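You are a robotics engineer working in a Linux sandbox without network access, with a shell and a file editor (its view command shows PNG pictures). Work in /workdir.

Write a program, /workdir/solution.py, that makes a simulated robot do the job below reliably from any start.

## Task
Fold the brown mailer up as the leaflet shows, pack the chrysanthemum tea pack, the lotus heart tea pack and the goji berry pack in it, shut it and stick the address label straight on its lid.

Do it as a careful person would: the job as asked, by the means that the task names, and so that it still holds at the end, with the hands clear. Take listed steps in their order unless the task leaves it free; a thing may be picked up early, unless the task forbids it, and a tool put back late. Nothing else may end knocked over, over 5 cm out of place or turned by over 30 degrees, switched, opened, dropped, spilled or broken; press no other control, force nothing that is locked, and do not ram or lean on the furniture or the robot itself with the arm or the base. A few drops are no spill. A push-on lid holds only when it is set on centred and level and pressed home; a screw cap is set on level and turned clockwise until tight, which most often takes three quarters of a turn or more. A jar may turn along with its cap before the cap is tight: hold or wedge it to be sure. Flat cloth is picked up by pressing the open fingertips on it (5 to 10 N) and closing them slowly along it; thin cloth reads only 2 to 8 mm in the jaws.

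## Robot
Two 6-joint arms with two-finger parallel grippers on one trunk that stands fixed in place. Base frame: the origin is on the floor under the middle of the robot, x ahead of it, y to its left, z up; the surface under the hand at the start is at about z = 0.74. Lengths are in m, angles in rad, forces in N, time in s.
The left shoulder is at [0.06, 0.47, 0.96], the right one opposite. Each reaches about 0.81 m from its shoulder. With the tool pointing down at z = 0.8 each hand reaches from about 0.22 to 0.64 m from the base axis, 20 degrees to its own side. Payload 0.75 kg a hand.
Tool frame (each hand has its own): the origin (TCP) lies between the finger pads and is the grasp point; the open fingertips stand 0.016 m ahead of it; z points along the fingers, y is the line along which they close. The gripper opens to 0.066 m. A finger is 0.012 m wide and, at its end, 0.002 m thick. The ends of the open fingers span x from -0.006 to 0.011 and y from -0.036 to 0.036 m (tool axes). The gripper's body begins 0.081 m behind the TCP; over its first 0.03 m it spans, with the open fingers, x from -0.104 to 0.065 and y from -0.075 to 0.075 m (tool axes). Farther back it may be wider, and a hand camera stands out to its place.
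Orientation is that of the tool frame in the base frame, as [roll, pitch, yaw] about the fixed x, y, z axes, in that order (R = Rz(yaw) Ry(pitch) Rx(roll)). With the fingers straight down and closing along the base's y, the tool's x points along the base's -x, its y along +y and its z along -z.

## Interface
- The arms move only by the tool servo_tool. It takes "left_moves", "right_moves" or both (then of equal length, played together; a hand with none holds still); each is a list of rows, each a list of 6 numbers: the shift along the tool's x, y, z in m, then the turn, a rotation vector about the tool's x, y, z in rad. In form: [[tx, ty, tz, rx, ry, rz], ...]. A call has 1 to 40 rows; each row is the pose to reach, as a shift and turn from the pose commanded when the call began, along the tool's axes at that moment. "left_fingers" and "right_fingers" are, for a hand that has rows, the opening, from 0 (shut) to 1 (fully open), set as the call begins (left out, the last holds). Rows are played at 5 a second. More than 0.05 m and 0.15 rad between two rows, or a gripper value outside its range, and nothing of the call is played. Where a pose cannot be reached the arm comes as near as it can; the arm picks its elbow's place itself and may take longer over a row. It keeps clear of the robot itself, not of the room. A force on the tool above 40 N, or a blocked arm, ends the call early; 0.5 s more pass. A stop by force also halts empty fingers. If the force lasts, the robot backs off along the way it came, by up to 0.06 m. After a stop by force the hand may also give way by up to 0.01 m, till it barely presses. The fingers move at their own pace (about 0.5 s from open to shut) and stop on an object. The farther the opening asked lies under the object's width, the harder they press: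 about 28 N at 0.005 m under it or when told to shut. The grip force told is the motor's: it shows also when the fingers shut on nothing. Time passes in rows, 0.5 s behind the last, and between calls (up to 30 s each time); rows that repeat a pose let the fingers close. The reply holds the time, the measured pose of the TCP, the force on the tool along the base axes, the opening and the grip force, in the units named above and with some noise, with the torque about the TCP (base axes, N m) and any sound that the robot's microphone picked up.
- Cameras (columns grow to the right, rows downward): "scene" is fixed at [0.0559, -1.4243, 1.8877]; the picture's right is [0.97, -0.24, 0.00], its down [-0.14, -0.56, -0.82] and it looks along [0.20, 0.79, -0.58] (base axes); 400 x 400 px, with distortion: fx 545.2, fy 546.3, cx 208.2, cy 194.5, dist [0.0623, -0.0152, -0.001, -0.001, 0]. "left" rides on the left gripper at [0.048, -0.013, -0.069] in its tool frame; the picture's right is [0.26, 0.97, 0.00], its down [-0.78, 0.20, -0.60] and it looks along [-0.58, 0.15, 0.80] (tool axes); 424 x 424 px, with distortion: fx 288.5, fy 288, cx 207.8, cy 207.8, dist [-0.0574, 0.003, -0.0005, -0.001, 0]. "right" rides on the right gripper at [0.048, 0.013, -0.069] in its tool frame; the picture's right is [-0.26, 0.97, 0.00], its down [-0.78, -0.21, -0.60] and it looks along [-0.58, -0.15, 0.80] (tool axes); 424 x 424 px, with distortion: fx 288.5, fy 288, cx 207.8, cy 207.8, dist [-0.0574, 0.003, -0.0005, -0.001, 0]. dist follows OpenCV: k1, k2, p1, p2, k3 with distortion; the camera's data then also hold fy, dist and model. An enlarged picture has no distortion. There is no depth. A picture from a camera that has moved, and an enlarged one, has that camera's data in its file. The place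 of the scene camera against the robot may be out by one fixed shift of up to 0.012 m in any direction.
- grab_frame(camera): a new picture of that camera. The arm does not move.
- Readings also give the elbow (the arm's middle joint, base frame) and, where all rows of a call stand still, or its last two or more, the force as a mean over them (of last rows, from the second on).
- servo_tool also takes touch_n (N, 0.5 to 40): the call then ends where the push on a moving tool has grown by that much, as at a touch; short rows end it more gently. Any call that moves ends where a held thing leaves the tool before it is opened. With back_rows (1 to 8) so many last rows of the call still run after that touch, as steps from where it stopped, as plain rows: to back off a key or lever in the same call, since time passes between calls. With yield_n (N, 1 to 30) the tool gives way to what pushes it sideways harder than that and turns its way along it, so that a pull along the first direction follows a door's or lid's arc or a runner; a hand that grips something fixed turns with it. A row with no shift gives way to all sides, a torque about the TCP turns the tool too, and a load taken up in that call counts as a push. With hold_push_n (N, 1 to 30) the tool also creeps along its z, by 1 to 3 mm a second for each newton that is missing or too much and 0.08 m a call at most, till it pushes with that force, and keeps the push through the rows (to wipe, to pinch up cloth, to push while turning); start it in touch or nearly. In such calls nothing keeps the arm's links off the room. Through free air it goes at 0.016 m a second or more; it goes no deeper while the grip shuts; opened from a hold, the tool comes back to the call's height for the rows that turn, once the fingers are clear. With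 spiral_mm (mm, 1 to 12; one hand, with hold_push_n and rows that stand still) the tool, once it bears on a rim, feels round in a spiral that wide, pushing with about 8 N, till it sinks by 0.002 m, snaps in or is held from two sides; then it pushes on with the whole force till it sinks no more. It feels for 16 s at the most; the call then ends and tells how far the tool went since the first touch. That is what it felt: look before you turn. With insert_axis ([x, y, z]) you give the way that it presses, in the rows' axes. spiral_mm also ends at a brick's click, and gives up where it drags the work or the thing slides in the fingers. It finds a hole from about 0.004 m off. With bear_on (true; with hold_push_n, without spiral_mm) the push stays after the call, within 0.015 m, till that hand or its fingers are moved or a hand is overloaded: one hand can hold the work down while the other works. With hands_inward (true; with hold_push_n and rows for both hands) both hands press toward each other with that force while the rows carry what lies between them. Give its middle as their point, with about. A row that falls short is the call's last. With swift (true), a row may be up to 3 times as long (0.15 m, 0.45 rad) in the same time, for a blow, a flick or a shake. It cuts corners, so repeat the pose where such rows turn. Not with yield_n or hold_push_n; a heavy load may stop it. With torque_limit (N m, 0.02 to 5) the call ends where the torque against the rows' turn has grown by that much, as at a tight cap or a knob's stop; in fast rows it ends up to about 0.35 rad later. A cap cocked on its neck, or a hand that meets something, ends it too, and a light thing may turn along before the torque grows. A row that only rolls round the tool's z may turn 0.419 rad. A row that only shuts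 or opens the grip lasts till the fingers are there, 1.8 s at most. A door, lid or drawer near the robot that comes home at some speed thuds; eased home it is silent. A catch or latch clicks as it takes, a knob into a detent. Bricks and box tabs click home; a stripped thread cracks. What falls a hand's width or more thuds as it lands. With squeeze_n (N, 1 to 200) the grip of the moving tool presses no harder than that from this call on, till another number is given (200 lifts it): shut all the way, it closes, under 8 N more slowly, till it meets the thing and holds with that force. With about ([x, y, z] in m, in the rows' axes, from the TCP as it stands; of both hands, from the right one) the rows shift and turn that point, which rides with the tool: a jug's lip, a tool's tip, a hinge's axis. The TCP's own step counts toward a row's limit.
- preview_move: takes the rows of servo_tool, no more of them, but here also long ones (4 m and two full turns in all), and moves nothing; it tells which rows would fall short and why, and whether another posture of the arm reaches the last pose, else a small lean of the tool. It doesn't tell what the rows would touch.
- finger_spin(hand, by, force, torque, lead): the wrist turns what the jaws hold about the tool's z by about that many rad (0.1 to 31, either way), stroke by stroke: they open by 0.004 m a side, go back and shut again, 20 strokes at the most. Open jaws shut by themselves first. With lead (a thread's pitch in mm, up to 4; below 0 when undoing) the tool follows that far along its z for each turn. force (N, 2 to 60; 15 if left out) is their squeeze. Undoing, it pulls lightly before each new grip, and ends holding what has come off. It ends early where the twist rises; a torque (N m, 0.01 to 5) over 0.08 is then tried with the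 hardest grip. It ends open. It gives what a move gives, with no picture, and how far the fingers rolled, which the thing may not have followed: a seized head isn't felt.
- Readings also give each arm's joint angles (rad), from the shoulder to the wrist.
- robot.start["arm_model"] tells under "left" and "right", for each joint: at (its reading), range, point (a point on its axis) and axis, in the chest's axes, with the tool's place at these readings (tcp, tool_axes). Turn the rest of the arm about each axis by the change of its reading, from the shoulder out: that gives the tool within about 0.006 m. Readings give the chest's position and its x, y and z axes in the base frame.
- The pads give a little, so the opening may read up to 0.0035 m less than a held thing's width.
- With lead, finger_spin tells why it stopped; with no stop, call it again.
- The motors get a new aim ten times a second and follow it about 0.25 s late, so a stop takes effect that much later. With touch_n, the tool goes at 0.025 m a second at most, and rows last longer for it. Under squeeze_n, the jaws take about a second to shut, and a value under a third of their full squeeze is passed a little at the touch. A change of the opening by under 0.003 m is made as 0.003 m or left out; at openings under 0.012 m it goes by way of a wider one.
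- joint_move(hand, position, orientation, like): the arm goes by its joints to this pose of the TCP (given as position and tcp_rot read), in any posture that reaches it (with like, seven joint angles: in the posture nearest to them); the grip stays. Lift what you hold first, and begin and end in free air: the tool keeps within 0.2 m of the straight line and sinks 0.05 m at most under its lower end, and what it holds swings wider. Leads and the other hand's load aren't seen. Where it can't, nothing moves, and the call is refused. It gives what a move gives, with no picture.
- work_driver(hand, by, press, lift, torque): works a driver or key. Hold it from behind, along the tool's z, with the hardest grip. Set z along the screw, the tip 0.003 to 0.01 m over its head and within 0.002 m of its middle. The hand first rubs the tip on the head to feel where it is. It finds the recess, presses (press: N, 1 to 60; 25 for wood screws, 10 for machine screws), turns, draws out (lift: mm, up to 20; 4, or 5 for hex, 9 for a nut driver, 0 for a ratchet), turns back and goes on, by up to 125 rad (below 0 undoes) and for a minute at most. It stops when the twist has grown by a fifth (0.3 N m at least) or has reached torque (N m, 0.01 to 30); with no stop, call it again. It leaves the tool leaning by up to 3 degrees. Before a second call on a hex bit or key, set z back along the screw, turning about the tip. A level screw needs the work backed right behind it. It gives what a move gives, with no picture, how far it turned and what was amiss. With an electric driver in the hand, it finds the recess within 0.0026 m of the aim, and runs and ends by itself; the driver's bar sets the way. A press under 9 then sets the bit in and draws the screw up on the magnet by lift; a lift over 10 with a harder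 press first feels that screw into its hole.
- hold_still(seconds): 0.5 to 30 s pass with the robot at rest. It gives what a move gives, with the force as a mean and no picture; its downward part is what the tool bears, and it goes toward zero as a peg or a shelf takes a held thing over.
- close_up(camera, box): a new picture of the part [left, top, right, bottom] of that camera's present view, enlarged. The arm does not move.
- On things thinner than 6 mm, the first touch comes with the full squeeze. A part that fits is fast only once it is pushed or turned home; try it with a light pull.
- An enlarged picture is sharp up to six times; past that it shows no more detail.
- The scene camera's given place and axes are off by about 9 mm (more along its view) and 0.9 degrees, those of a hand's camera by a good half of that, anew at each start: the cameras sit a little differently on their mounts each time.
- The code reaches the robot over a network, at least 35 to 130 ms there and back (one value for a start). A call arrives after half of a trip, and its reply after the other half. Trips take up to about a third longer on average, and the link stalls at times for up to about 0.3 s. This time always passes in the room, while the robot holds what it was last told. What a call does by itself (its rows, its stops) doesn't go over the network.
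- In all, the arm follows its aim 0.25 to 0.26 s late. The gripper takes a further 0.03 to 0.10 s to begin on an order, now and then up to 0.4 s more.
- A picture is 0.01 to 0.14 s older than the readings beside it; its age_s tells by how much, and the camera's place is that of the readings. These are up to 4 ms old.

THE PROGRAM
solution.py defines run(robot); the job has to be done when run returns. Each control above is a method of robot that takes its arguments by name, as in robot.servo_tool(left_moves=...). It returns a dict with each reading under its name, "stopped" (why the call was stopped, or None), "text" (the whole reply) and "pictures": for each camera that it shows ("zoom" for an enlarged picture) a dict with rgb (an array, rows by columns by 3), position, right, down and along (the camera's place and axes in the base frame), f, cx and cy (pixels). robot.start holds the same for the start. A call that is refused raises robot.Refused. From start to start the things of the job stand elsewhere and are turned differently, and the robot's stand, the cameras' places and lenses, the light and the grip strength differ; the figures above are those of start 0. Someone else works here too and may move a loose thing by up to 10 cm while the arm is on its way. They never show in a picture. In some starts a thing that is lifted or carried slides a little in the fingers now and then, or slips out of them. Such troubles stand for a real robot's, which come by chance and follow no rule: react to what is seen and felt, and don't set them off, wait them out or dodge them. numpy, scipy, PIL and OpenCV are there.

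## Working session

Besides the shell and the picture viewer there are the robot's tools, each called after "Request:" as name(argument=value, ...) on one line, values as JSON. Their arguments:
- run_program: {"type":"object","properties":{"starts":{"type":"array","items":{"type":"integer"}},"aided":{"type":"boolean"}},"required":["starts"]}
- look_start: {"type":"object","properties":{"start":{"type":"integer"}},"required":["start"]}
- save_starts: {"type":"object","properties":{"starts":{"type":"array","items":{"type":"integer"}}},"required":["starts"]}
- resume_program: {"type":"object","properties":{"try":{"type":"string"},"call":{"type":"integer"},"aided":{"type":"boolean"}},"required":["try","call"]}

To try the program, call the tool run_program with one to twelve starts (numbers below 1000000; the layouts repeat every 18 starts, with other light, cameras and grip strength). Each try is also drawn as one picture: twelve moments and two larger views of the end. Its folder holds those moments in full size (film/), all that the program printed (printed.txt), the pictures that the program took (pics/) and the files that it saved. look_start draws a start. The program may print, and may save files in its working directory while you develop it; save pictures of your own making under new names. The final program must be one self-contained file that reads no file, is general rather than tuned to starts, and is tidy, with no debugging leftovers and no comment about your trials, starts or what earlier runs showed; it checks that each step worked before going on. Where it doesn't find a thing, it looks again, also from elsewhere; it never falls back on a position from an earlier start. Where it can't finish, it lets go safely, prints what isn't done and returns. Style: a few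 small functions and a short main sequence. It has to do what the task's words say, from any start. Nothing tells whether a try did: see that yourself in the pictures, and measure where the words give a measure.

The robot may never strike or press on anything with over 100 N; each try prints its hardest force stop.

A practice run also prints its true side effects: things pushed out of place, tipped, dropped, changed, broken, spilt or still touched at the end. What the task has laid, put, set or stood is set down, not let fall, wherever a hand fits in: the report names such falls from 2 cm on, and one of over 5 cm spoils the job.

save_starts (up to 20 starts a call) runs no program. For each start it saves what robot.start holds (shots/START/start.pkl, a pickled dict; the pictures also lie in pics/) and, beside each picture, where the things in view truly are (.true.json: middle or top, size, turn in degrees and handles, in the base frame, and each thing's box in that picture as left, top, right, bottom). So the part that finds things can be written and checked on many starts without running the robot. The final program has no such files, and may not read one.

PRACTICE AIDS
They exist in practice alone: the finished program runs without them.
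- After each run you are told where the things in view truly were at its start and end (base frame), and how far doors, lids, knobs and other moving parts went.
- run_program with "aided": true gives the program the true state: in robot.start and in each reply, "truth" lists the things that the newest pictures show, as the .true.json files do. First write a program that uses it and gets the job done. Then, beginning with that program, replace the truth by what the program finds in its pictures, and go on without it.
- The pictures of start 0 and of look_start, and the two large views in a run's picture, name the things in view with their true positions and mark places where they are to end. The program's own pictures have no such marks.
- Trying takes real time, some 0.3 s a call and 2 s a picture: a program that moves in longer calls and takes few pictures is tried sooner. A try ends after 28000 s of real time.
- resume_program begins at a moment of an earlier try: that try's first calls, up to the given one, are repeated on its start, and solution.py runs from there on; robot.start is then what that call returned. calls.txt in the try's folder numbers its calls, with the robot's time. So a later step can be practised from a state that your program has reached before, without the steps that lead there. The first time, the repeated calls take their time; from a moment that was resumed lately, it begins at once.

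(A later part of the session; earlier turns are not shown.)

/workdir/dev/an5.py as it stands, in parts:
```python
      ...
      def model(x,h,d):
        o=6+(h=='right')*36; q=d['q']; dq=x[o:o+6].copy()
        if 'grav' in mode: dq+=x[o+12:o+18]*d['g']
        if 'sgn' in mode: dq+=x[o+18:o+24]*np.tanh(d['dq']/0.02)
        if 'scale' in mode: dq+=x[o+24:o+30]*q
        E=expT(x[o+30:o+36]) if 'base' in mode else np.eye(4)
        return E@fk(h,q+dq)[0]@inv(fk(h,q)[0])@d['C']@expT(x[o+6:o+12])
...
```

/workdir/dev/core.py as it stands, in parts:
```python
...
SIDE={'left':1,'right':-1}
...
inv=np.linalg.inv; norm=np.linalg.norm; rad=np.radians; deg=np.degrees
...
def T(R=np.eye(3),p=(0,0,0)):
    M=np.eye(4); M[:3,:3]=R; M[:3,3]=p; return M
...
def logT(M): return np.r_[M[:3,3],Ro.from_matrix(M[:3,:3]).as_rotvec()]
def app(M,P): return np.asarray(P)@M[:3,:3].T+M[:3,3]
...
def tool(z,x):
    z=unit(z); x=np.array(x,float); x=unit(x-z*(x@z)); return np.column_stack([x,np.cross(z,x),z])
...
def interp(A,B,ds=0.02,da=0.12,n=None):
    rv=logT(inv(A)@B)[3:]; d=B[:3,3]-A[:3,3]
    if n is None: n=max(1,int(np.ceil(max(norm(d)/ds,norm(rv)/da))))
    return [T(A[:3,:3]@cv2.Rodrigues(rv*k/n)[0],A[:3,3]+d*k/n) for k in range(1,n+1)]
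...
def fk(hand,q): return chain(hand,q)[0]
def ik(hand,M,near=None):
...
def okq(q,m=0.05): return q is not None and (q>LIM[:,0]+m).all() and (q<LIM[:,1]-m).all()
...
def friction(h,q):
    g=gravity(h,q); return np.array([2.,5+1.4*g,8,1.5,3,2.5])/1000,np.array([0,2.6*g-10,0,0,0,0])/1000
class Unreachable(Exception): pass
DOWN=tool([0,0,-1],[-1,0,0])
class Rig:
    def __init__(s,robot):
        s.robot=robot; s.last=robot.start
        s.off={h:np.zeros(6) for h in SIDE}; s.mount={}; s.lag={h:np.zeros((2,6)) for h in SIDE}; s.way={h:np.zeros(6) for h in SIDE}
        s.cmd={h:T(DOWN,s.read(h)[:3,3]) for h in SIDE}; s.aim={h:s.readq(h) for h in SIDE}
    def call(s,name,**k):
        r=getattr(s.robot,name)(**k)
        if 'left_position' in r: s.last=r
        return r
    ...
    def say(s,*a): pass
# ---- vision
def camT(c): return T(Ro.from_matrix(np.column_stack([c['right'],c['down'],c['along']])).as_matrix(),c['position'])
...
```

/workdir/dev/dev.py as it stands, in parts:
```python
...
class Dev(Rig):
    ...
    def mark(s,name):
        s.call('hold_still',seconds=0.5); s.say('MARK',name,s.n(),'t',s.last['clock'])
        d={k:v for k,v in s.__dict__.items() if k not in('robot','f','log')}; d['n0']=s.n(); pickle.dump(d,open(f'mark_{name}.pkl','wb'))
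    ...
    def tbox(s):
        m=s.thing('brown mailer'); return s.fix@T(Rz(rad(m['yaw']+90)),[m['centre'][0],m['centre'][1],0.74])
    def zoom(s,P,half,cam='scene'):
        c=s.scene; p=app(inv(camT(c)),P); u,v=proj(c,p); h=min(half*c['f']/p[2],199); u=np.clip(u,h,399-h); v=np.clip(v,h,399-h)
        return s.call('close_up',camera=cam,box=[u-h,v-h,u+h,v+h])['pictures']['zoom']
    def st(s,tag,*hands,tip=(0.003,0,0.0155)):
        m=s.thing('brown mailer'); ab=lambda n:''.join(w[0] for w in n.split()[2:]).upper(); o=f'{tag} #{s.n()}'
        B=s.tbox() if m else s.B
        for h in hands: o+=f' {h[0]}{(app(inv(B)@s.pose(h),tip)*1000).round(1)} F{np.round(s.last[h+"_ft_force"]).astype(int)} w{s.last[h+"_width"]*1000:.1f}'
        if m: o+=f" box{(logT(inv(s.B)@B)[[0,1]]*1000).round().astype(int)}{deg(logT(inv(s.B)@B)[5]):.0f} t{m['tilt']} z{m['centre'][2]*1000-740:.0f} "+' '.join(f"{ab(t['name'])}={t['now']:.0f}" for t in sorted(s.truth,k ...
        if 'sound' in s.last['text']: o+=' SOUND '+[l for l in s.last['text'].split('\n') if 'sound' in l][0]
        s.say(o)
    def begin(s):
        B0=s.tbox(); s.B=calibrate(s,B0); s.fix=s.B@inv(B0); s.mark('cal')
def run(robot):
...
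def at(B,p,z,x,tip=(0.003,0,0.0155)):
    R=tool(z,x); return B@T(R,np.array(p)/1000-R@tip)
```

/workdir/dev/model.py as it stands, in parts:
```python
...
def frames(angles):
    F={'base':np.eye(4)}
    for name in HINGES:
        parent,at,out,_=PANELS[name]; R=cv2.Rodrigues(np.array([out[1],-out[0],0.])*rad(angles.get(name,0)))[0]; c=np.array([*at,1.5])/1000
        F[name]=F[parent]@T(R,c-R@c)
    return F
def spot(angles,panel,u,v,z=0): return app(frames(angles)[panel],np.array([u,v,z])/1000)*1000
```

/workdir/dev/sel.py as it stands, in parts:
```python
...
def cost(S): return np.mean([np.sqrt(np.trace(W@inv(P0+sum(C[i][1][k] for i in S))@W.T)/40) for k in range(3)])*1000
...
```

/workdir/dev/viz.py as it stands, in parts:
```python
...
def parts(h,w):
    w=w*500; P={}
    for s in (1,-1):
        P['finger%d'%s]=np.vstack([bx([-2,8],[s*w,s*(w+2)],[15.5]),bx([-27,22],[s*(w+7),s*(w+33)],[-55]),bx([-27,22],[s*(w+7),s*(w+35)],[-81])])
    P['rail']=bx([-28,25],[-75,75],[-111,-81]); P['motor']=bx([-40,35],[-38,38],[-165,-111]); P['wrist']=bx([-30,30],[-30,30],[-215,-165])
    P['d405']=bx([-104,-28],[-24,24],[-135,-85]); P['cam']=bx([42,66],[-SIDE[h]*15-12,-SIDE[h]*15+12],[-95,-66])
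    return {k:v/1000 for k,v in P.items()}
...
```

View /workdir/start0/pics/000_scene.png

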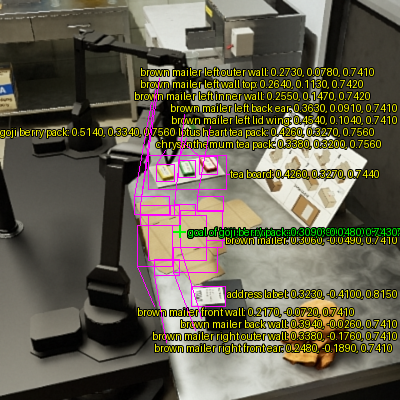

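View /workdir/pics/lay0.png

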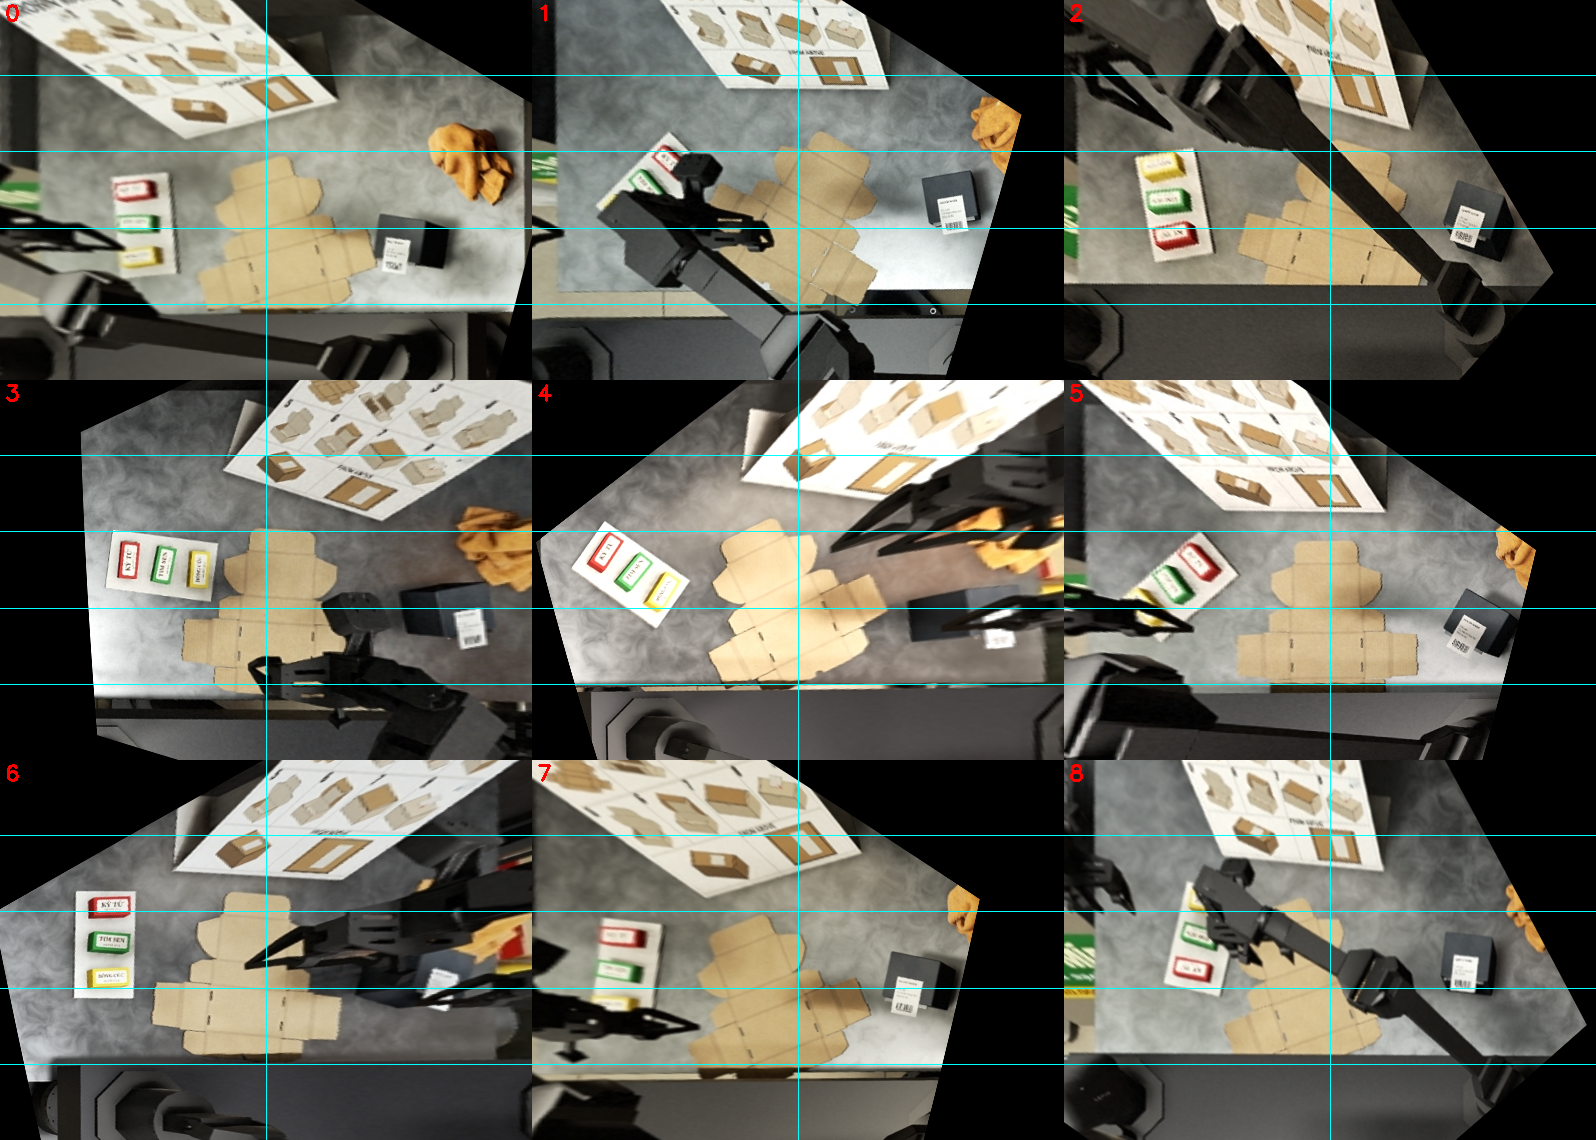

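View /workdir/pics/lay1.png

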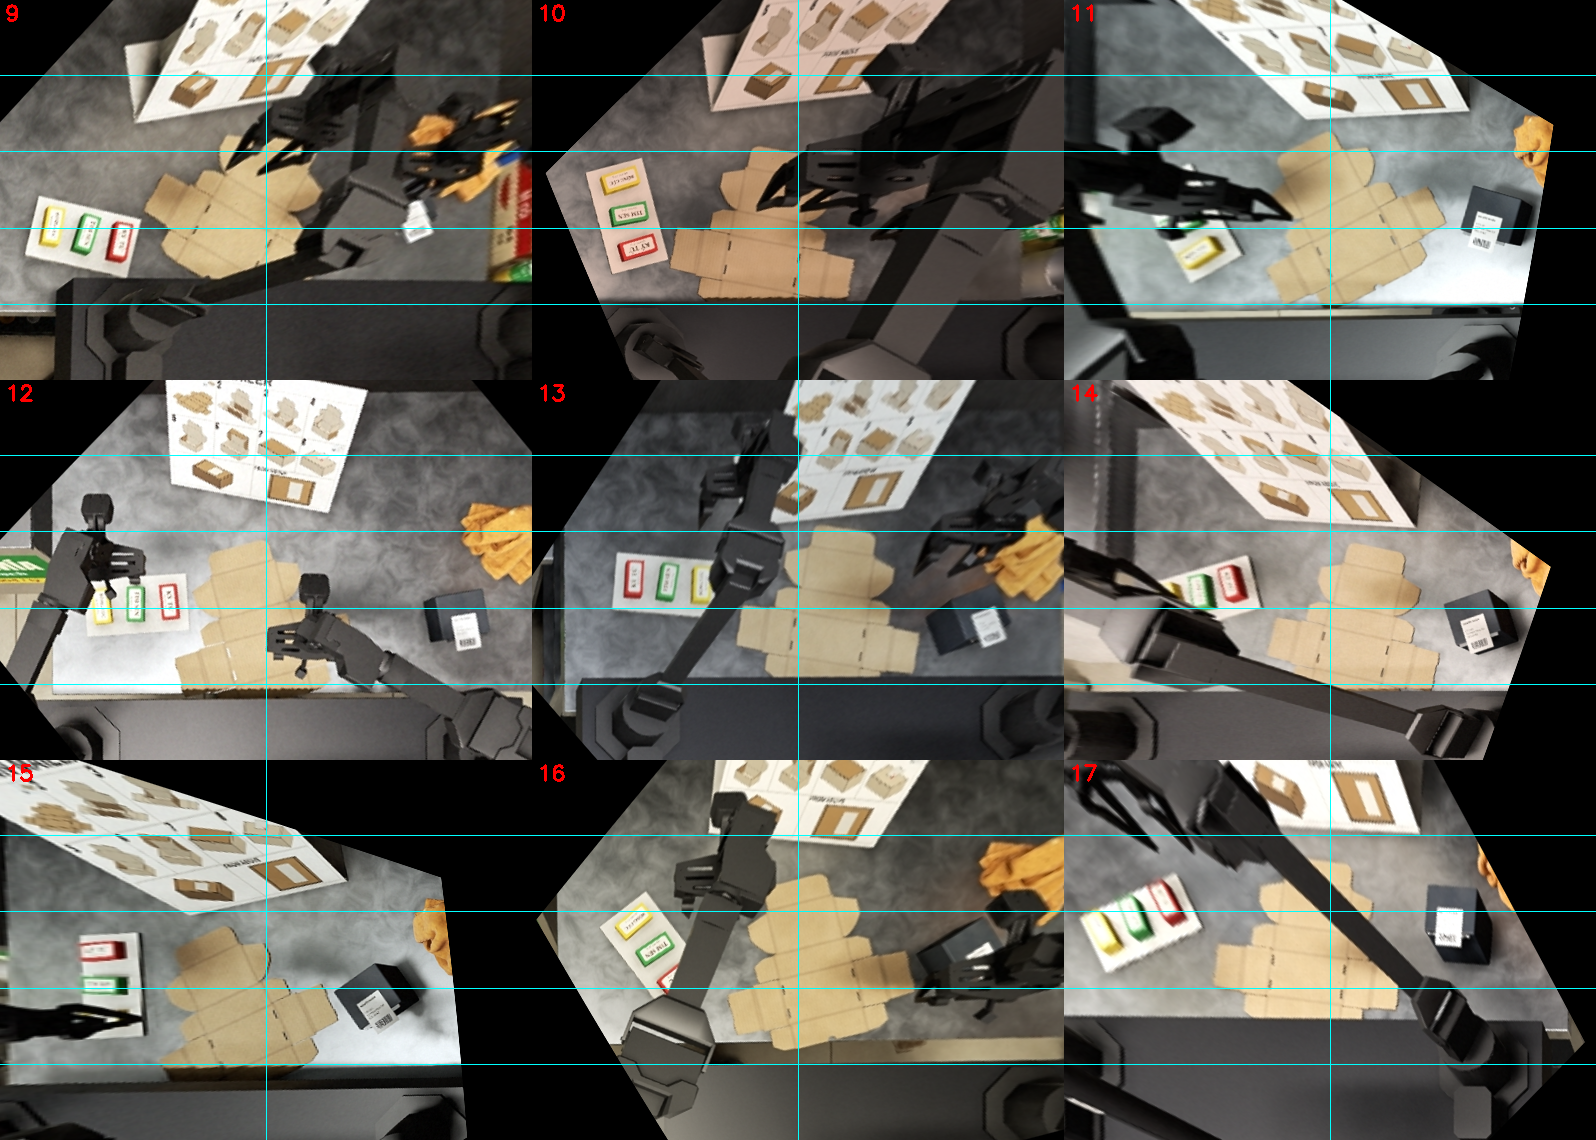

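```bash
cd /workdir; ls pics runs; cat dev/e7.py dev/e8.py dev/e9.py; cat shots/3/pics/000_scene.true.json | head -c 5000
```

```text
pics:
a.png
lay0.png
lay1.png
m_left0.png
m_left1.png
m_right0.png
m_right1.png
m_scene0.png
m_scene1.png
rect.png

runs:
002_start4
003_start4
004_start3
005_start16
006_start3
007_start3
007_start5
008_start3
009_start3
010_start21
010_start3
010_start39
011_start3
012_start21
012_start3
012_start39
def main(g):
    var=int(os.getcwd().split('start')[-1])//18
    for h in SIDE:
        a=g.read(h); g.sync(h); g.say(h,g.last['text'],logT(inv(a)@g.read(h))*1000)
    g.begin(); B=g.B
    e=[65,80,40][var]; w=[0.03,0.066,0.03][var]
    L=lambda p:at(B,p,elev(-90,60),[-1,0,0])
    def R(p,e=e,w=w): return at(B,p,elev(90,e),[-1,0,0],(0.003,-w/2-0.001,0.0155))
    tip=(0.003,-w/2-0.001,0.0155); st=lambda t:g.st(t,'right',tip=tip)
    g.fly(left=L([0,40,120]),right=R([0,-240,150]),left_fingers=0,right_fingers=w/0.066)
    g.go(left=L([0,40,20]),right=R([0,-240,8])); st('low')
    g.trim('left','right'); st('trim')
    g.go(left=L([0,40,-6]),right=R([0,-240,0]),ds=0.006); g.st('down','left'); st('down')
    g.pic('scene'); g.mark('down')
    if var==1:
        g.grip(right=0.5); tip=(0.003,-0.0175,0.0155); w=0.033; st('closed'); P=[(-224,4),(-222,9),(-219,15),(-215,22)]
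    else: P=[(-236,0),(-232,0),(-228,0.5),(-226,3),(-224,7),(-221,13),(-216,20)]
    for v,z in P:
        g.go(right=R([0,v,z],e,w)); st(f'v{v} z{z}')
    g.pic('right'); g.zoom(app(B,[0,-0.2,0]),0.1)
    for v,z in [(-205,30),(-190,40)]:
        g.go(right=R([0,v,z],e,w),ds=0.01); st(f'v{v}')
    g.pic('right'); g.zoom(app(B,[0,-0.2,0]),0.1); g.mark('up')
def main(g):
    g.resume('010_start3','up'); e=65; w=0.03
    def R(p,e=e,w=w): return at(g.tbox(),p,elev(90,e),[-1,0,0],(0.003,-w/2-0.001,0.0155))
    tip=(0.003,-w/2-0.001,0.0155); st=lambda t:g.st(t,'right',tip=tip)
    st('begin')
    B=g.tbox()
    def R(p,e=e,w=w): return at(B,p,elev(90,e),[-1,0,0],(0.003,-w/2-0.001,0.0155))
    for a in [45,60]:
        g.go(right=R([0,-167-60*np.cos(rad(a)),2+60*np.sin(rad(a))])); st(f'a{a}')
    g.go(right=R([0,-250,60])); st('off'); g.call('hold_still',seconds=3); st('wait')
    g.zoom(app(B,[0,-0.2,0]),0.1)
    g.grip(right=0); w=0; tip=(0.003,0,0.0155)
    R=lambda p,e=55:at(B,p,elev(90,e),[-1,0,0])
    g.go(right=R([0,-250,10])); st('low')
    for v,z in [(-220,10),(-200,15),(-185,25),(-170,35),(-150,40),(-130,45),(-110,45),(-98,45)]:
        g.go(right=R([0,v,z]),ds=0.01); st(f'v{v}')
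    g.zoom(app(B,[0,-0.1,0.05]),0.15)
    g.go(right=R([0,-250,60])); st('off'); g.call('hold_still',seconds=3); st('wait')
    g.zoom(app(B,[0,-0.1,0.05]),0.15);  g.call('hold_still',seconds=20); st('wait20'); g.mark('x')
def main(g):
    var=int(os.getcwd().split('start')[-1])//18
    for h in SIDE: g.sync(h)
    if var==2:
        for name,z,x in [('pad84',elev(0,84),[0,-1,0]),('pad84b',elev(0,84),[0,1,0]),('vertD405front',[0,0,-1],[1,0,0]),('vertcamfront',[0,0,-1],[-1,0,0]),('side50',elev(90,50),[-1,0,0]),('side50y',elev(90,50),[0,0,-1])]:
          for xx in [0.28,0.26,0.25,0.24,0.23,0.22,0.21,0.20,0.19,0.18]:
            M=at(T(),[xx*1000,-50,742],z,x); 
            try: r=g.call('preview_move',right_moves=[logT(inv(g.cmd['right'])@M).tolist()]); g.say(name,xx,r['text'][:300].replace('\n',' | '))
            except Exception as e: g.say(name,xx,e)
        return
    def raw(Q,n=1,**k):
        C={h:fk(h,Q[h]) for h in Q}; r=g.call('servo_tool',**k,**{h+'_moves':[logT(inv(g.cmd[h])@M).tolist() for M in interp(g.cmd[h],C[h],n=n)] for h in Q})
        g.cmd.update(C)
        if r['stopped']:
            for h in Q: g.cmd[h]=g.read(h)
    R=[]; rng=np.random.default_rng(var)
    for az,el in [[(130,55),(60,85)],[(90,60),(20,60)]][var]:
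        M=lambda z:at(T(),[420,-215,z],elev(az,el),elev(az+90,0)); N=lambda z:mirror(at(T(),[300,-300,z],elev(az,el),elev(az+90,0)),'left')
        g.fly(right=M(850),left=N(850),left_fingers=0,right_fingers=0); g.go(right=M(755),left=N(755)); g.go(right=M(735),left=N(735),ds=0.004)
        q0={h:g.readq(h) for h in SIDE}
        for i in range(40):
            Q={}
            for h in SIDE:
                q=g.readq(h); P=fk(h,q); t=app(P,[0.003,0,0.0155]); J=np.array([(app(fk(h,q+1e-6*d),[0.003,0,0.0155])-t)/1e-6 for d in np.eye(6)]).T
                fz=rng.uniform(10,24); F=np.r_[rng.uniform(-.45,.45,2)*fz,-fz]
                Q[h]=q+J.T@F/np.array([110,200,200,50,45,15])+[0,-0.012,0,0,0,0]+rng.normal(0,0.003,6)-0.3*(np.eye(6)-np.linalg.pinv(J)@J)@(q-q0[h])
            raw(Q,2)
            R.append({h:dict(q=g.readq(h),qc=ik(h,g.cmd[h],g.readq(h)),F=g.last[h+'_ft_force'],M=g.last[h+'_moment']) for h in SIDE})
        for h in SIDE: g.aim[h]=g.readq(h)
        g.go(right=M(850),left=N(850))
    pickle.dump(R,open('R.pkl','wb'))
{"time_s": 0.0, "things": [{"name": "brown mailer", "centre": [0.328, -0.001, 0.741], "size": [0.196, 0.118, 0.003], "yaw": -94.0, "tilt": 0, "foot_top_z": [0.74, 0.743], "box": [245, 184, 290, 242]}, {"name": "chrysanthemum tea pack", "centre": [0.521, 0.203, 0.756], "size": [0.09, 0.045, 0.017], "yaw": -4.0, "tilt": 0, "foot_top_z": [0.748, 0.765], "box": [175, 257, 214, 281]}, {"name": "brown mailer inside", "top": [0.332, -0.001, 0.743], "size": [0.152, 0.091], "yaw": -94.0}, {"name": "lotus heart tea pack", "centre": [0.532, 0.29, 0.756], "size": [0.09, 0.045, 0.017], "yaw": -11.0, "tilt": 0, "foot_top_z": [0.748, 0.765], "box": [164, 288, 207, 318]}, {"name": "goji berry pack", "centre": [0.543, 0.378, 0.756], "size": [0.09, 0.045, 0.017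], "yaw": -5.0, "tilt": 0, "foot_top_z": [0.748, 0.765], "box": [153, 327, 199, 357]}, {"name": "address label", "centre": [0.382, -0.39, 0.815], "size": [0.06, 0.085, 0.0], "yaw": -79.0, "tilt": 0, "foot_top_z": [0.814, 0.816], "box": [235, 101, 264, 113]}, {"name": "brown mailer left inner wall", "centre": [0.34, 0.201, 0.742], "handles": [[0.342, 0.225, 0.742]], "moves": "turns", "axis": [1.0, -0.06, 0.0], "pivot": [0.338, 0.169, 0.742], "now": -0.0, "shut_open": [90.0, 0.0], "box": [245, 261, 290, 290]}, {"name": "brown mailer left wall top", "centre": [0.338, 0.165, 0.742], "moves": "turns", "axis": [1.0, -0.06, 0.0], "pivot": [0.338, 0.162, 0.742], "now": -0.0, "shut_open": [90.0, 0.0], "box": [245, 258, 290, 266]}, {"name": "brown mailer left outer wall", "centre": [0.336, 0.13, 0.741], "moves": "turns", "axis": [1.0, -0.06, 0.0], "pivot": [0.334, 0.097, 0.741], "now": 0.0, "shut_open": [90.0, 0.0], "box": [244, 237, 292, 264]}, {"name": "brown mailer right front ear", "centre": [0.23, -0.117, 0.741], "handles": [[0.233, -0.137, 0.741]], "moves": "turns", "axis": [-1.0, 0.06, 0.0], "pivot": [0.23, -0.09, 0.741], "now": -0.0, "shut_open": [90.0, 0.0], "box": [296, 181, 310, 190]}, {"name": "brown mailer right outer wall", "centre": [0.32, -0.132, 0.741], "moves": "turns", "axis": [-1.0, 0.06, 0.0], "pivot": [0.322, -0.099, 0.741], "now": 0.0, "shut_open": [90.0, 0.0], "box": [249, 169, 276, 186]}, {"name": "brown mailer front wall", "centre": [0.237, 0.005, 0.741], "moves": "turns", "axis": [0.06, 1.0, 0.0], "pivot": [0.269, 0.003, 0.741], "now": 0.0, "shut_open": [90.0, 0.0], "box": [289, 189, 315, 243]}, {"name": "brown mailer right wall top", "centre": [0.318, -0.168, 0.741], "moves": "turns", "axis": [-1.0, 0.06, 0.0], "pivot": [0.318, -0.164, 0.741], "now": -0.0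, "shut_open": [90.0, 0.0]}, {"name": "brown mailer left back ear", "centre": [0.425, 0.114, 0.741], "handles": [[0.423, 0.135, 0.741]], "moves": "turns", "axis": [1.0, -0.06, 0.0], "pivot": [0.426, 0.088, 0.741], "now": 0.0, "shut_open": [90.0, 0.0], "box": [222, 234, 245, 254]}, {"name": "brown mailer left front ear", "centre": [0.245, 0.125, 0.741], "handles": [[0.251, 0.146, 0.741]], "moves": "turns", "axis": [1.0, -0.06, 0.0], "pivot": [0.242, 0.099, 0.741], "now": -0.0, "shut_open": [90.0, 0.0], "box": [291, 241, 314, 261]}, {"name": "brown mailer right inner wall", "centre": [0.316, -0.203, 0.741], "handles": [[0.314, -0.227, 0.741]], "moves": "turns", "axis": [-1.0, 0.06, 0.0], "pivot": [0.317, -0.171, 0.741], "now": -0.0, "shut_open": [90.0, 0.0]}]}
```

```bash
cd /workdir; python3 - <<'E'
s=open('dev/core.py').read()
a=s.index('class Rig:'); b=s.index('# ---- vision')
new='''STIFF=np.array([160,260,400,70,110,20.]); TIP=np.array([0.003,0,0.0155]); NONE=np.zeros(3)
def jac(h,q):
    t=app(fk(h,q),TIP); return np.array([(app(fk(h,q+1e-6*d),TIP)-t)/1e-6 for d in np.eye(6)]).T
class Rig:
    def __init__(s,robot):
        s.robot=robot; s.last=robot.start
        s.off={h:np.zeros(6) for h in SIDE}; s.mount={}; s.lag={h:np.zeros((2,6)) for h in SIDE}; s.way={h:np.zeros(6) for h in SIDE}
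        s.cmd={h:T(DOWN,s.read(h)[:3,3]) for h in SIDE}; s.aim={h:s.readq(h) for h in SIDE}; s.push={h:NONE for h in SIDE}
    def call(s,name,**k):
        r=getattr(s.robot,name)(**k)
        if 'left_position' in r: s.last=r
        return r
    def read(s,h): return T(Ro.from_euler('xyz',s.last[h+'_tcp_rot']).as_matrix(),s.last[h+'_position'])
    def readq(s,h):
        q=np.delete(s.last[h+'_joint angles'],2); p=ik(h,s.read(h),q)
        return p if p is not None and np.abs(p-q).max()<0.02 else q
    def q(s,h): return s.readq(h)+s.off[h]
    def pose(s,h): return fk(h,s.q(h))
    def goal(s,h): return fk(h,s.aim[h]+s.off[h])
    def here(s,h): return [(s.aim[h]+s.off[h],s.push[h])]
    def playq(s,paths,**k):
        n=max(map(len,paths.values())); cmds={}; aims={}
        for h,p in paths.items():
            cmds[h]=[]; aims[h]=[]; a=s.aim[h]; way=s.way[h]; p0=s.push[h]
            for q,push in list(p)+[p[-1]]*(n-len(p)):
                J=jac(h,q); q=q-s.off[h]; way=np.clip(way+(q-a+J.T@(push-p0)/STIFF*0.15)/0.003,-1,1); a=q; p0=push; F,sag=friction(h,q)
                lag=s.lag[h]; cmds[h].append(fk(h,q+J.T@push/STIFF+F*way-sag+lag[0]*(1-way)/2+lag[1]*(1+way)/2)); aims[h].append((a,way,push))
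        rows=[]; at=dict(s.cmd)
        for i in range(n):
            m=max(len(interp(at[h],cmds[h][i],0.048,0.145)) for h in paths); parts={h:interp(at[h],cmds[h][i],n=m) for h in paths}
            rows+=[(i,{h:parts[h][j] for h in paths}) for j in range(m)]; at=rows[-1][1]
        for i in range(0,len(rows),40):
            part=rows[i:i+40]
            r=s.call('servo_tool',**k,**{h+'_moves':[logT(inv(s.cmd[h])@c[h]).tolist() for _,c in part] for h in paths})
            for h in paths: s.cmd[h]=part[-1][1][h]; s.aim[h],s.way[h],s.push[h]=aims[h][part[-1][0]]
            if r['stopped']:
                s.say('STOP',r['stopped'])
                for h in paths: s.cmd[h]=s.read(h); s.aim[h]=s.readq(h); s.way[h]=np.zeros(6); s.push[h]=NONE
                return False
        return True
    def line(s,h,goals,ds=0.025,da=0.12):
        A=s.goal(h); q,F=s.here(h)[0]; out=[]
        for B in goals if isinstance(goals,list) else [goals]:
            B,G=B if isinstance(B,tuple) else (B,NONE); G=np.array(G,float); n=max(len(interp(A,B,ds,da)),int(np.ceil(norm(G-F)/6)))
            for i,M in enumerate(interp(A,B,n=n)):
                q=ik(h,M,q)
                if q is None or not okq(q-s.off[h],0.0): raise Unreachable(f'{h} {M[:3,3]} {q}')
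                out.append((q,F+(G-F)*(i+1)/n))
            A=B; F=G
        return out
    def swing(s,h,goals,ds=0.04,da=0.135):
        qa=s.aim[h]+s.off[h]; out=[]
        for G in goals if isinstance(goals,list) else [goals]:
            qb=ik(h,G) if G.ndim==2 else G
            if not okq(qb,0.0): raise Unreachable(f'{h} {G} {qb}')
            Q=np.linspace(qa,qb,41); P=[fk(h,q) for q in Q]; cost=np.cumsum([0]+[max(norm(d[:3])/ds,norm(d[3:])/da) for d in (logT(inv(a)@b) for a,b in zip(P,P[1:]))])
            n=max(1,int(np.ceil(cost[-1]))); out+=[(qa+(qb-qa)*t,NONE) for t in np.interp(np.arange(1,n+1)/n*cost[-1],cost,np.linspace(0,1,41))]; qa=qb
        return out
    def go(s,ds=0.025,da=0.12,**k): return s.playq({h:s.line(h,k.pop(h),ds,da) for h in SIDE if h in k},**k)
    def fly(s,**k): return s.playq({h:s.swing(h,k.pop(h)) for h in SIDE if h in k},**k)
    def grip(s,n=2,**k): return s.playq({h:s.here(h)*n for h in k},**{h+'_fingers':w for h,w in k.items()})
    def trim(s,*hands,n=4,tol=0.0012):
        for i in range(n):
            todo=[h for h in hands if norm(s.pose(h)[:3,3]-s.goal(h)[:3,3])>tol]
            if not todo: break
            for h in todo:
                e=s.aim[h]-s.readq(h); way=s.way[h]
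                for k,d in enumerate((-1,1)): s.lag[h][k]=np.clip(s.lag[h][k]+e*(way*d>0.9)*[1,1,1,0.5,1,0.5],-0.02,0.02)
                s.way[h]=np.where((e*way<0.9*np.abs(e))&(np.abs(e)>[.002,.002,.002,.01,.003,.02]),np.sign(e),way)
            s.playq({h:s.here(h) for h in todo})
    def sync(s,h):
        M=s.read(h); p=M[:3,3].round(4); r=Ro.from_matrix(M[:3,:3]).as_euler('xyz').round(3)
        s.call('joint_move',hand=h,position=p.tolist(),orientation=r.tolist()); s.cmd[h]=T(Ro.from_euler('xyz',r).as_matrix(),p); s.aim[h]=ik(h,s.cmd[h],s.readq(h)); s.way[h]=np.zeros(6)
    def pic(s,cam): return s.call('grab_frame',camera=cam)['pictures'][cam]
    def say(s,*a): pass
'''
open('dev/core.py','w').write(s[:a]+new+s[b:])
d=open('dev/dev.py').read()
d=d.replace("B0=s.tbox(); s.B","[s.sync(h) for h in SIDE]; B0=s.tbox(); s.B")
d+='''def variant(): return int(os.getcwd().split('start')[-1])//18
'''
open('dev/dev.py','w').write(d)
E
cat > mk.sh <<'E'
#!/bin/bash
cd /workdir; cat dev/core.py dev/model.py dev/dev.py "$@" > solution.py; python3 -m py_compile solution.py
E
cat > dev/e10.py <<'E'
def main(g):
    var=variant(); g.begin(); B=g.B; R=B[:3,:3]; up=np.array([0,0,1.])
    s=-1; n=np.array([.94,s*.345,0]); t=np.array([-.345,s*.94,0]); c=np.array([226.5,s*102.5,0])
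    H=lambda z:at(B,[-20,40,z],[0.25,-0.6,-1],[-1,0,0])
    if var==0: w=0.03; z=-up-0.18*n-0.45*t; x=t; tip=np.array([0.008,0,0.0155]); tip[1]=np.sign(tool(z,x)[:,1]@n)*w/2
    else: w=0; z=-up-0.0*n-0.45*t; x=-n; tip=np.array([0.008,0,0.0155]); tip[1]=np.sign(tool(z,x)[:,1]@t)*0.002
    P=lambda p:at(B,p,z,x,tip); st=lambda tag:g.st(tag,'right',tip=tip)
    g.fly(left=H(120),right=P(c+8*n+120*up),left_fingers=0,right_fingers=w/0.066); g.go(left=H(15),right=P(c+8*n+8*up)); g.trim('left','right'); g.pic('scene'); st('low')
    g.go(left=[H(3),(H(3),[0,0,-15])],right=[P(c+8*n),(P(c+8*n),[0,0,-1])],ds=0.006); g.st('hold','left'); st('down')
    F=[8,8,12][var]
    g.go(right=[(P(c),[0,0,-1]),(P(c),R@(-F*n)-up)],ds=0.003); st('load'); g.pic('right'); g.mark('load')
    for a in [2,5,10,20,35,50,65,80]:
        Fr=frames({'back':a})['back']; f=F if a<10 else F*0.6
        g.go(right=(P(app(Fr,c/1000)*1000),R@Fr[:3,:3]@(-f*n+1.5*up)),ds=0.008); st(f'a{a}')
        if a in(20,80): g.pic('right'); g.zoom(app(B,[0.12,0,0.06]),0.2)
    p=spot({'back':80},'back',*c); g.go(right=[P(p+[0,0,40]),P(p+[0,-100,40])]); g.pic('scene'); st('off'); g.st('hold','left')
    # front wall
    tip=np.array([0.008,0,0.0155]); z=[[0,.25,-1],[0.1,0.25,-1],[0,0.25,-1]][var]; P=lambda p:at(B,p,z,[1,0,0],tip); c=np.array([-124,-45,0.]); n=np.array([-1.,0,0])
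    g.fly(right=P(c+[0,-100,150]),right_fingers=0); g.go(right=[P(c+6*n+60*up),P(c+6*n+8*up)]); g.trim('right'); st('low')
    g.go(right=[P(c+6*n),(P(c+6*n),[0,0,-1]),(P(c),[0,0,-1]),(P(c),R@(-F*n)-up)],ds=0.003); st('load'); g.pic('right')
    for a in [4,10,20,35,50,65,80]:
        Fr=frames({'front':a})['front']; f=F if a<30 else F*0.6
        g.go(right=(P(app(Fr,c/1000)*1000),R@Fr[:3,:3]@(-f*n+3*up)),ds=0.005); st(f'a{a}')
    g.pic('right'); g.zoom(app(B,[0,0,0.06]),0.2)
    p=spot({'front':80},'front',*c); g.go(right=[P(p+[0,0,30]),P(p+[0,-100,60])]); g.pic('scene'); st('off'); g.st('hold','left'); g.mark('end')
E
./mk.sh dev/e10.py
```

```text
(no output)
```

Request:
run_program(starts=[3,21,39], aided=true)

```text
start 3: the program ran to its end; ended at 72 s after 72 calls; force stops 0; side effects: tp box is still touched; picture: runs/013_start3/film.png
truly, at the start (base frame, m): brown mailer middle [0.328, -0.001, 0.741], turned -94.0 degrees; chrysanthemum tea pack middle [0.521, 0.203, 0.756], turned -4.0 degrees; brown mailer inside top [0.332, -0.001, 0.743], turned -94.0 degrees; lotus heart tea pack middle [0.532, 0.29, 0.756], turned -11.0 degrees; goji berry pack middle [0.543, 0.378, 0.756], turned -5.0 degrees; address label middle [0.382, -0.39, 0.815], turned -79.0 degrees; brown mailer left inner wall middle [0.34, 0.201, 0.742], turned to -0.0 degrees (shut 90.0, open 0.0); brown mailer left wall top middle [0.338, 0.165, 0.742], turned to -0.0 degrees (shut 90.0, open 0.0); brown mailer left outer wall middle [0.336, 0.13, 0.741], turned to 0.0 degrees (shut 90.0, open 0.0); brown mailer right front ear middle [0.23, -0.117, 0.741], turned to -0.0 degrees (shut 90.0, open 0.0); brown mailer right outer wall middle [0.32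, -0.132, 0.741], turned to 0.0 degrees (shut 90.0, open 0.0); brown mailer front wall middle [0.237, 0.005, 0.741], turned to 0.0 degrees (shut 90.0, open 0.0); brown mailer right wall top middle [0.318, -0.168, 0.741], turned to -0.0 degrees (shut 90.0, open 0.0); brown mailer left back ear middle [0.425, 0.114, 0.741], turned to 0.0 degrees (shut 90.0, open 0.0); brown mailer left front ear middle [0.245, 0.125, 0.741], turned to -0.0 degrees (shut 90.0, open 0.0); brown mailer right inner wall middle [0.316, -0.203, 0.741], turned to -0.0 degrees (shut 90.0, open 0.0)
truly, at the end (base frame, m): brown mailer middle [0.328, -0.003, 0.741], turned -94.0 degrees; chrysanthemum tea pack middle [0.521, 0.203, 0.756], turned -4.0 degrees; brown mailer inside top [0.332, -0.003, 0.743], turned -94.0 degrees; lotus heart tea pack middle [0.532, 0.29, 0.756], turned -11.0 degrees; goji berry pack middle [0.543, 0.378, 0.756], turned -5.0 degrees; address label middle [0.382, -0.39, 0.815], turned -79.0 degrees; brown mailer left outer wall middle [0.337, 0.128, 0.741], turned to 0.0 degrees (shut 90.0, open 0.0); brown mailer front wall middle [0.237, 0.003, 0.742], turned to 0.0 degrees (shut 90.0, open 0.0); brown mailer left front ear middle [0.246, 0.124, 0.742], turned to 0.0 degrees (shut 90.0, open 0.0); brown mailer left wall top middle [0.339, 0.163, 0.742], turned to -0.0 degrees (shut 90.0, open 0.0); brown mailer back wall middle [0.419, -0.009, 0.743], turned to 2.7 degrees (shut 90.0, open 0.0); brown mailer left back ear middle [0.426, 0.112, 0.743], turned to -0.0 degrees (shut 90.0, open 0.0); brown mailer left inner wall middle [0.342, 0.199, 0.742], turned to 0.0 degrees (shut 90.0, open 0.0); brown mailer right outer wall middle [0.319, -0.134, 0.742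], turned to 0.0 degrees (shut 90.0, open 0.0); brown mailer right front ear middle [0.23, -0.118, 0.742], turned to 0.0 degrees (shut 90.0, open 0.0); brown mailer right back ear middle [0.41, -0.13, 0.743], turned to 0.0 degrees (shut 90.0, open 0.0)
truly, parts that move: brown mailer left inner wall turns from 90 (shut) to 0 (open) degrees: -0 at the start, -0 to -0 on the way, 0 at the end; brown mailer left wall top turns from 90 (shut) to 0 (open) degrees: -0 at the start, -0 to -0 on the way, -0 at the end; brown mailer left outer wall turns from 90 (shut) to 0 (open) degrees: 0 at the start, 0 to 0 on the way, 0 at the end; brown mailer right front ear turns from 90 (shut) to 0 (open) degrees: -0 at the start, -0 to -0 on the way, 0 at the end; brown mailer right outer wall turns from 90 (shut) to 0 (open) degrees: 0 at the start, 0 to 0 on the way, 0 at the end; brown mailer front wall turns from 90 (shut) to 0 (open) degrees: 0 at the start, 0 to 0 on the way, 0 at the end; brown mailer right wall top turns from 90 (shut) to 0 (open) degrees: -0 at the start, -0 to -0 on the way, -0 at the end; brown mailer left back ear turns from 90 (shut) to 0 (open) degrees: 0 at the start, 0 to 0 on the way, -0 at the end

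start 21: the program ran to its end; ended at 83 s after 72 calls; force stops 0; side effects: tp box is still touched; picture: runs/013_start21/film.png
truly, at the start (base frame, m): brown mailer middle [0.328, -0.001, 0.741], turned -94.0 degrees; chrysanthemum tea pack middle [0.521, 0.203, 0.756], turned -4.0 degrees; brown mailer inside top [0.332, -0.001, 0.743], turned -94.0 degrees; lotus heart tea pack middle [0.532, 0.29, 0.756], turned -11.0 degrees; goji berry pack middle [0.543, 0.378, 0.756], turned -5.0 degrees; address label middle [0.382, -0.39, 0.815], turned -79.0 degrees; brown mailer right outer wall middle [0.32, -0.132, 0.741], turned to 0.0 degrees (shut 90.0, open 0.0); brown mailer back wall middle [0.419, -0.007, 0.741], turned to -0.0 degrees (shut 90.0, open 0.0); brown mailer right back ear middle [0.41, -0.128, 0.741], turned to 0.0 degrees (shut 90.0, open 0.0); brown mailer right wall top middle [0.318, -0.168, 0.741], turned to -0.0 degrees (shut 90.0, open 0.0); brown mailer front wall middle [0.237, 0.005, 0.741], turned to 0.0 degrees (shut 90.0, open 0.0); brown mailer right front ear middle [0.23, -0.117, 0.741], turned to -0.0 degrees (shut 90.0, open 0.0); brown mailer right inner wall middle [0.316, -0.203, 0.741], turned to -0.0 degrees (shut 90.0, open 0.0); brown mailer lid middle [0.509, -0.012, 0.741], turned to -0.0 degrees (shut 90.0, open 0.0); brown mailer right lid wing middle [0.503, -0.123, 0.741], turned to 0.0 degrees (shut 90.0, open 0.0); tea board middle [0.532, 0.29, 0.744], turned -7.0 degrees
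truly, at the end (base frame, m): brown mailer middle [0.329, -0.003, 0.741], turned -94.0 degrees; chrysanthemum tea pack middle [0.521, 0.203, 0.756], turned -4.0 degrees; brown mailer inside top [0.333, -0.004, 0.743], turned -94.0 degrees; lotus heart tea pack middle [0.532, 0.29, 0.756], turned -11.0 degrees; goji berry pack middle [0.543, 0.378, 0.756], turned -5.0 degrees; address label middle [0.382, -0.39, 0.815], turned -79.0 degrees; brown mailer left outer wall middle [0.337, 0.127, 0.742], turned to 0.0 degrees (shut 90.0, open 0.0); brown mailer front wall middle [0.238, 0.002, 0.742], turned to 0.0 degrees (shut 90.0, open 0.0); brown mailer left front ear middle [0.246, 0.123, 0.742], turned to 0.0 degrees (shut 90.0, open 0.0); brown mailer left wall top middle [0.339, 0.163, 0.742], turned to -0.0 degrees (shut 90.0, open 0.0); brown mailer back wall middle [0.42, -0.009, 0.742], turned to 0.0 degrees (shut 90.0, open 0.0); brown mailer left back ear middle [0.426, 0.112, 0.742], turned to 0.0 degrees (shut 90.0, open 0.0); brown mailer left inner wall middle [0.342, 0.198, 0.742], turned to -0.0 degrees (shut 90.0, open 0.0); brown mailer right outer wall middle [0.321, -0.134, 0.742], turned to 0.0 degrees (shut 90.0, open 0.0); brown mailer right front ear middle [0.231, -0.119, 0.742], turned to 0.0 degrees (shut 90.0, open 0.0); brown mailer right back ear middle [0.411, -0.13, 0.742], turned to 0.0 degrees (shut 90.0, open 0.0)
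truly, parts that move: brown mailer right outer wall turns from 90 (shut) to 0 (open) degrees: 0 at the start, 0 to 0 on the way, 0 at the end; brown mailer back wall turns from 90 (shut) to 0 (open) degrees: -0 at the start, -0 to 3.2 on the way, 0 at the end; brown mailer right back ear turns from 90 (shut) to 0 (open) degrees: 0 at the start, 0 to 0 on the way, 0 at the end; brown mailer right wall top turns from 90 (shut) to 0 (open) degrees: -0 at the start, -0 to -0 on the way, -0 at the end; brown mailer front wall turns from 90 (shut) to 0 (open) degrees: 0 at the start, 0 to 0 on the way, 0 at the end; brown mailer right front ear turns from 90 (shut) to 0 (open) degrees: -0 at the start, -0 to -0 on the way, 0 at the end; brown mailer right inner wall turns from 90 (shut) to 0 (open) degrees: -0 at the start, -0 to -0 on the way, -0 at the end; brown mailer lid turns from 90 (shut) to 0 (open) degrees: -0 at the start, -0 to 2.6 on the way, -0 at the end

start 39: the program ran to its end; ended at 79 s after 72 calls; force stops 0; side effects: tp box is still touched; picture: runs/013_start39/film.png
truly, at the start (base frame, m): brown mailer middle [0.328, -0.001, 0.741], turned -94.0 degrees; chrysanthemum tea pack middle [0.521, 0.203, 0.756], turned -4.0 degrees; brown mailer inside top [0.332, -0.001, 0.743], turned -94.0 degrees; lotus heart tea pack middle [0.532, 0.29, 0.756], turned -11.0 degrees; goji berry pack middle [0.543, 0.378, 0.756], turned -5.0 degrees; address label middle [0.382, -0.39, 0.815], turned -79.0 degrees; brown mailer left inner wall middle [0.34, 0.201, 0.742], turned to -0.0 degrees (shut 90.0, open 0.0); brown mailer left wall top middle [0.338, 0.165, 0.742], turned to -0.0 degrees (shut 90.0, open 0.0); brown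 mailer right outer wall middle [0.32, -0.132, 0.741], turned to 0.0 degrees (shut 90.0, open 0.0); brown mailer left outer wall middle [0.336, 0.13, 0.741], turned to 0.0 degrees (shut 90.0, open 0.0); brown mailer right wall top middle [0.318, -0.168, 0.741], turned to -0.0 degrees (shut 90.0, open 0.0); brown mailer right back ear middle [0.41, -0.128, 0.741], turned to 0.0 degrees (shut 90.0, open 0.0); brown mailer left back ear middle [0.425, 0.114, 0.741], turned to 0.0 degrees (shut 90.0, open 0.0); brown mailer back wall middle [0.419, -0.007, 0.741], turned to -0.0 degrees (shut 90.0, open 0.0); brown mailer right inner wall middle [0.316, -0.203, 0.741], turned to -0.0 degrees (shut 90.0, open 0.0); brown mailer front wall middle [0.237, 0.005, 0.741], turned to 0.0 degrees (shut 90.0, open 0.0)
truly, at the end (base frame, m): brown mailer middle [0.328, -0.003, 0.741], turned -94.0 degrees; chrysanthemum tea pack middle [0.521, 0.203, 0.756], turned -4.0 degrees; brown mailer inside top [0.332, -0.003, 0.743], turned -94.0 degrees; lotus heart tea pack middle [0.532, 0.29, 0.756], turned -11.0 degrees; goji berry pack middle [0.543, 0.378, 0.756], turned -5.0 degrees; address label middle [0.382, -0.39, 0.815], turned -79.0 degrees; brown mailer left outer wall middle [0.337, 0.128, 0.742], turned to 0.0 degrees (shut 90.0, open 0.0); brown mailer front wall middle [0.237, 0.003, 0.742], turned to 0.0 degrees (shut 90.0, open 0.0); brown mailer left front ear middle [0.246, 0.124, 0.742], turned to 0.0 degrees (shut 90.0, open 0.0); brown mailer left wall top middle [0.339, 0.164, 0.742], turned to -0.0 degrees (shut 90.0, open 0.0); brown mailer back wall middle [0.42, -0.009, 0.742], turned to 0.2 degrees (shut 90.0, open 0.0); brown mailer left back ear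 middle [0.426, 0.112, 0.742], turned to 0.0 degrees (shut 90.0, open 0.0); brown mailer left inner wall middle [0.341, 0.199, 0.742], turned to -0.0 degrees (shut 90.0, open 0.0); brown mailer right outer wall middle [0.32, -0.134, 0.741], turned to 0.0 degrees (shut 90.0, open 0.0); brown mailer right front ear middle [0.23, -0.118, 0.742], turned to 0.0 degrees (shut 90.0, open 0.0); brown mailer right back ear middle [0.41, -0.13, 0.742], turned to 0.0 degrees (shut 90.0, open 0.0)
truly, parts that move: brown mailer left inner wall turns from 90 (shut) to 0 (open) degrees: -0 at the start, -0 to -0 on the way, -0 at the end; brown mailer left wall top turns from 90 (shut) to 0 (open) degrees: -0 at the start, -0 to -0 on the way, -0 at the end; brown mailer right outer wall turns from 90 (shut) to 0 (open) degrees: 0 at the start, 0 to 0 on the way, 0 at the end; brown mailer left outer wall turns from 90 (shut) to 0 (open) degrees: 0 at the start, 0 to 0 on the way, 0 at the end; brown mailer right wall top turns from 90 (shut) to 0 (open) degrees: -0 at the start, -0 to -0 on the way, -0 at the end; brown mailer right back ear turns from 90 (shut) to 0 (open) degrees: 0 at the start, 0 to 0 on the way, 0 at the end; brown mailer left back ear turns from 90 (shut) to 0 (open) degrees: 0 at the start, 0 to 0 on the way, 0 at the end; brown mailer back wall turns from 90 (shut) to 0 (open) degrees: -0 at the start, -0 to 3 on the way, 0.2 at the end
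```

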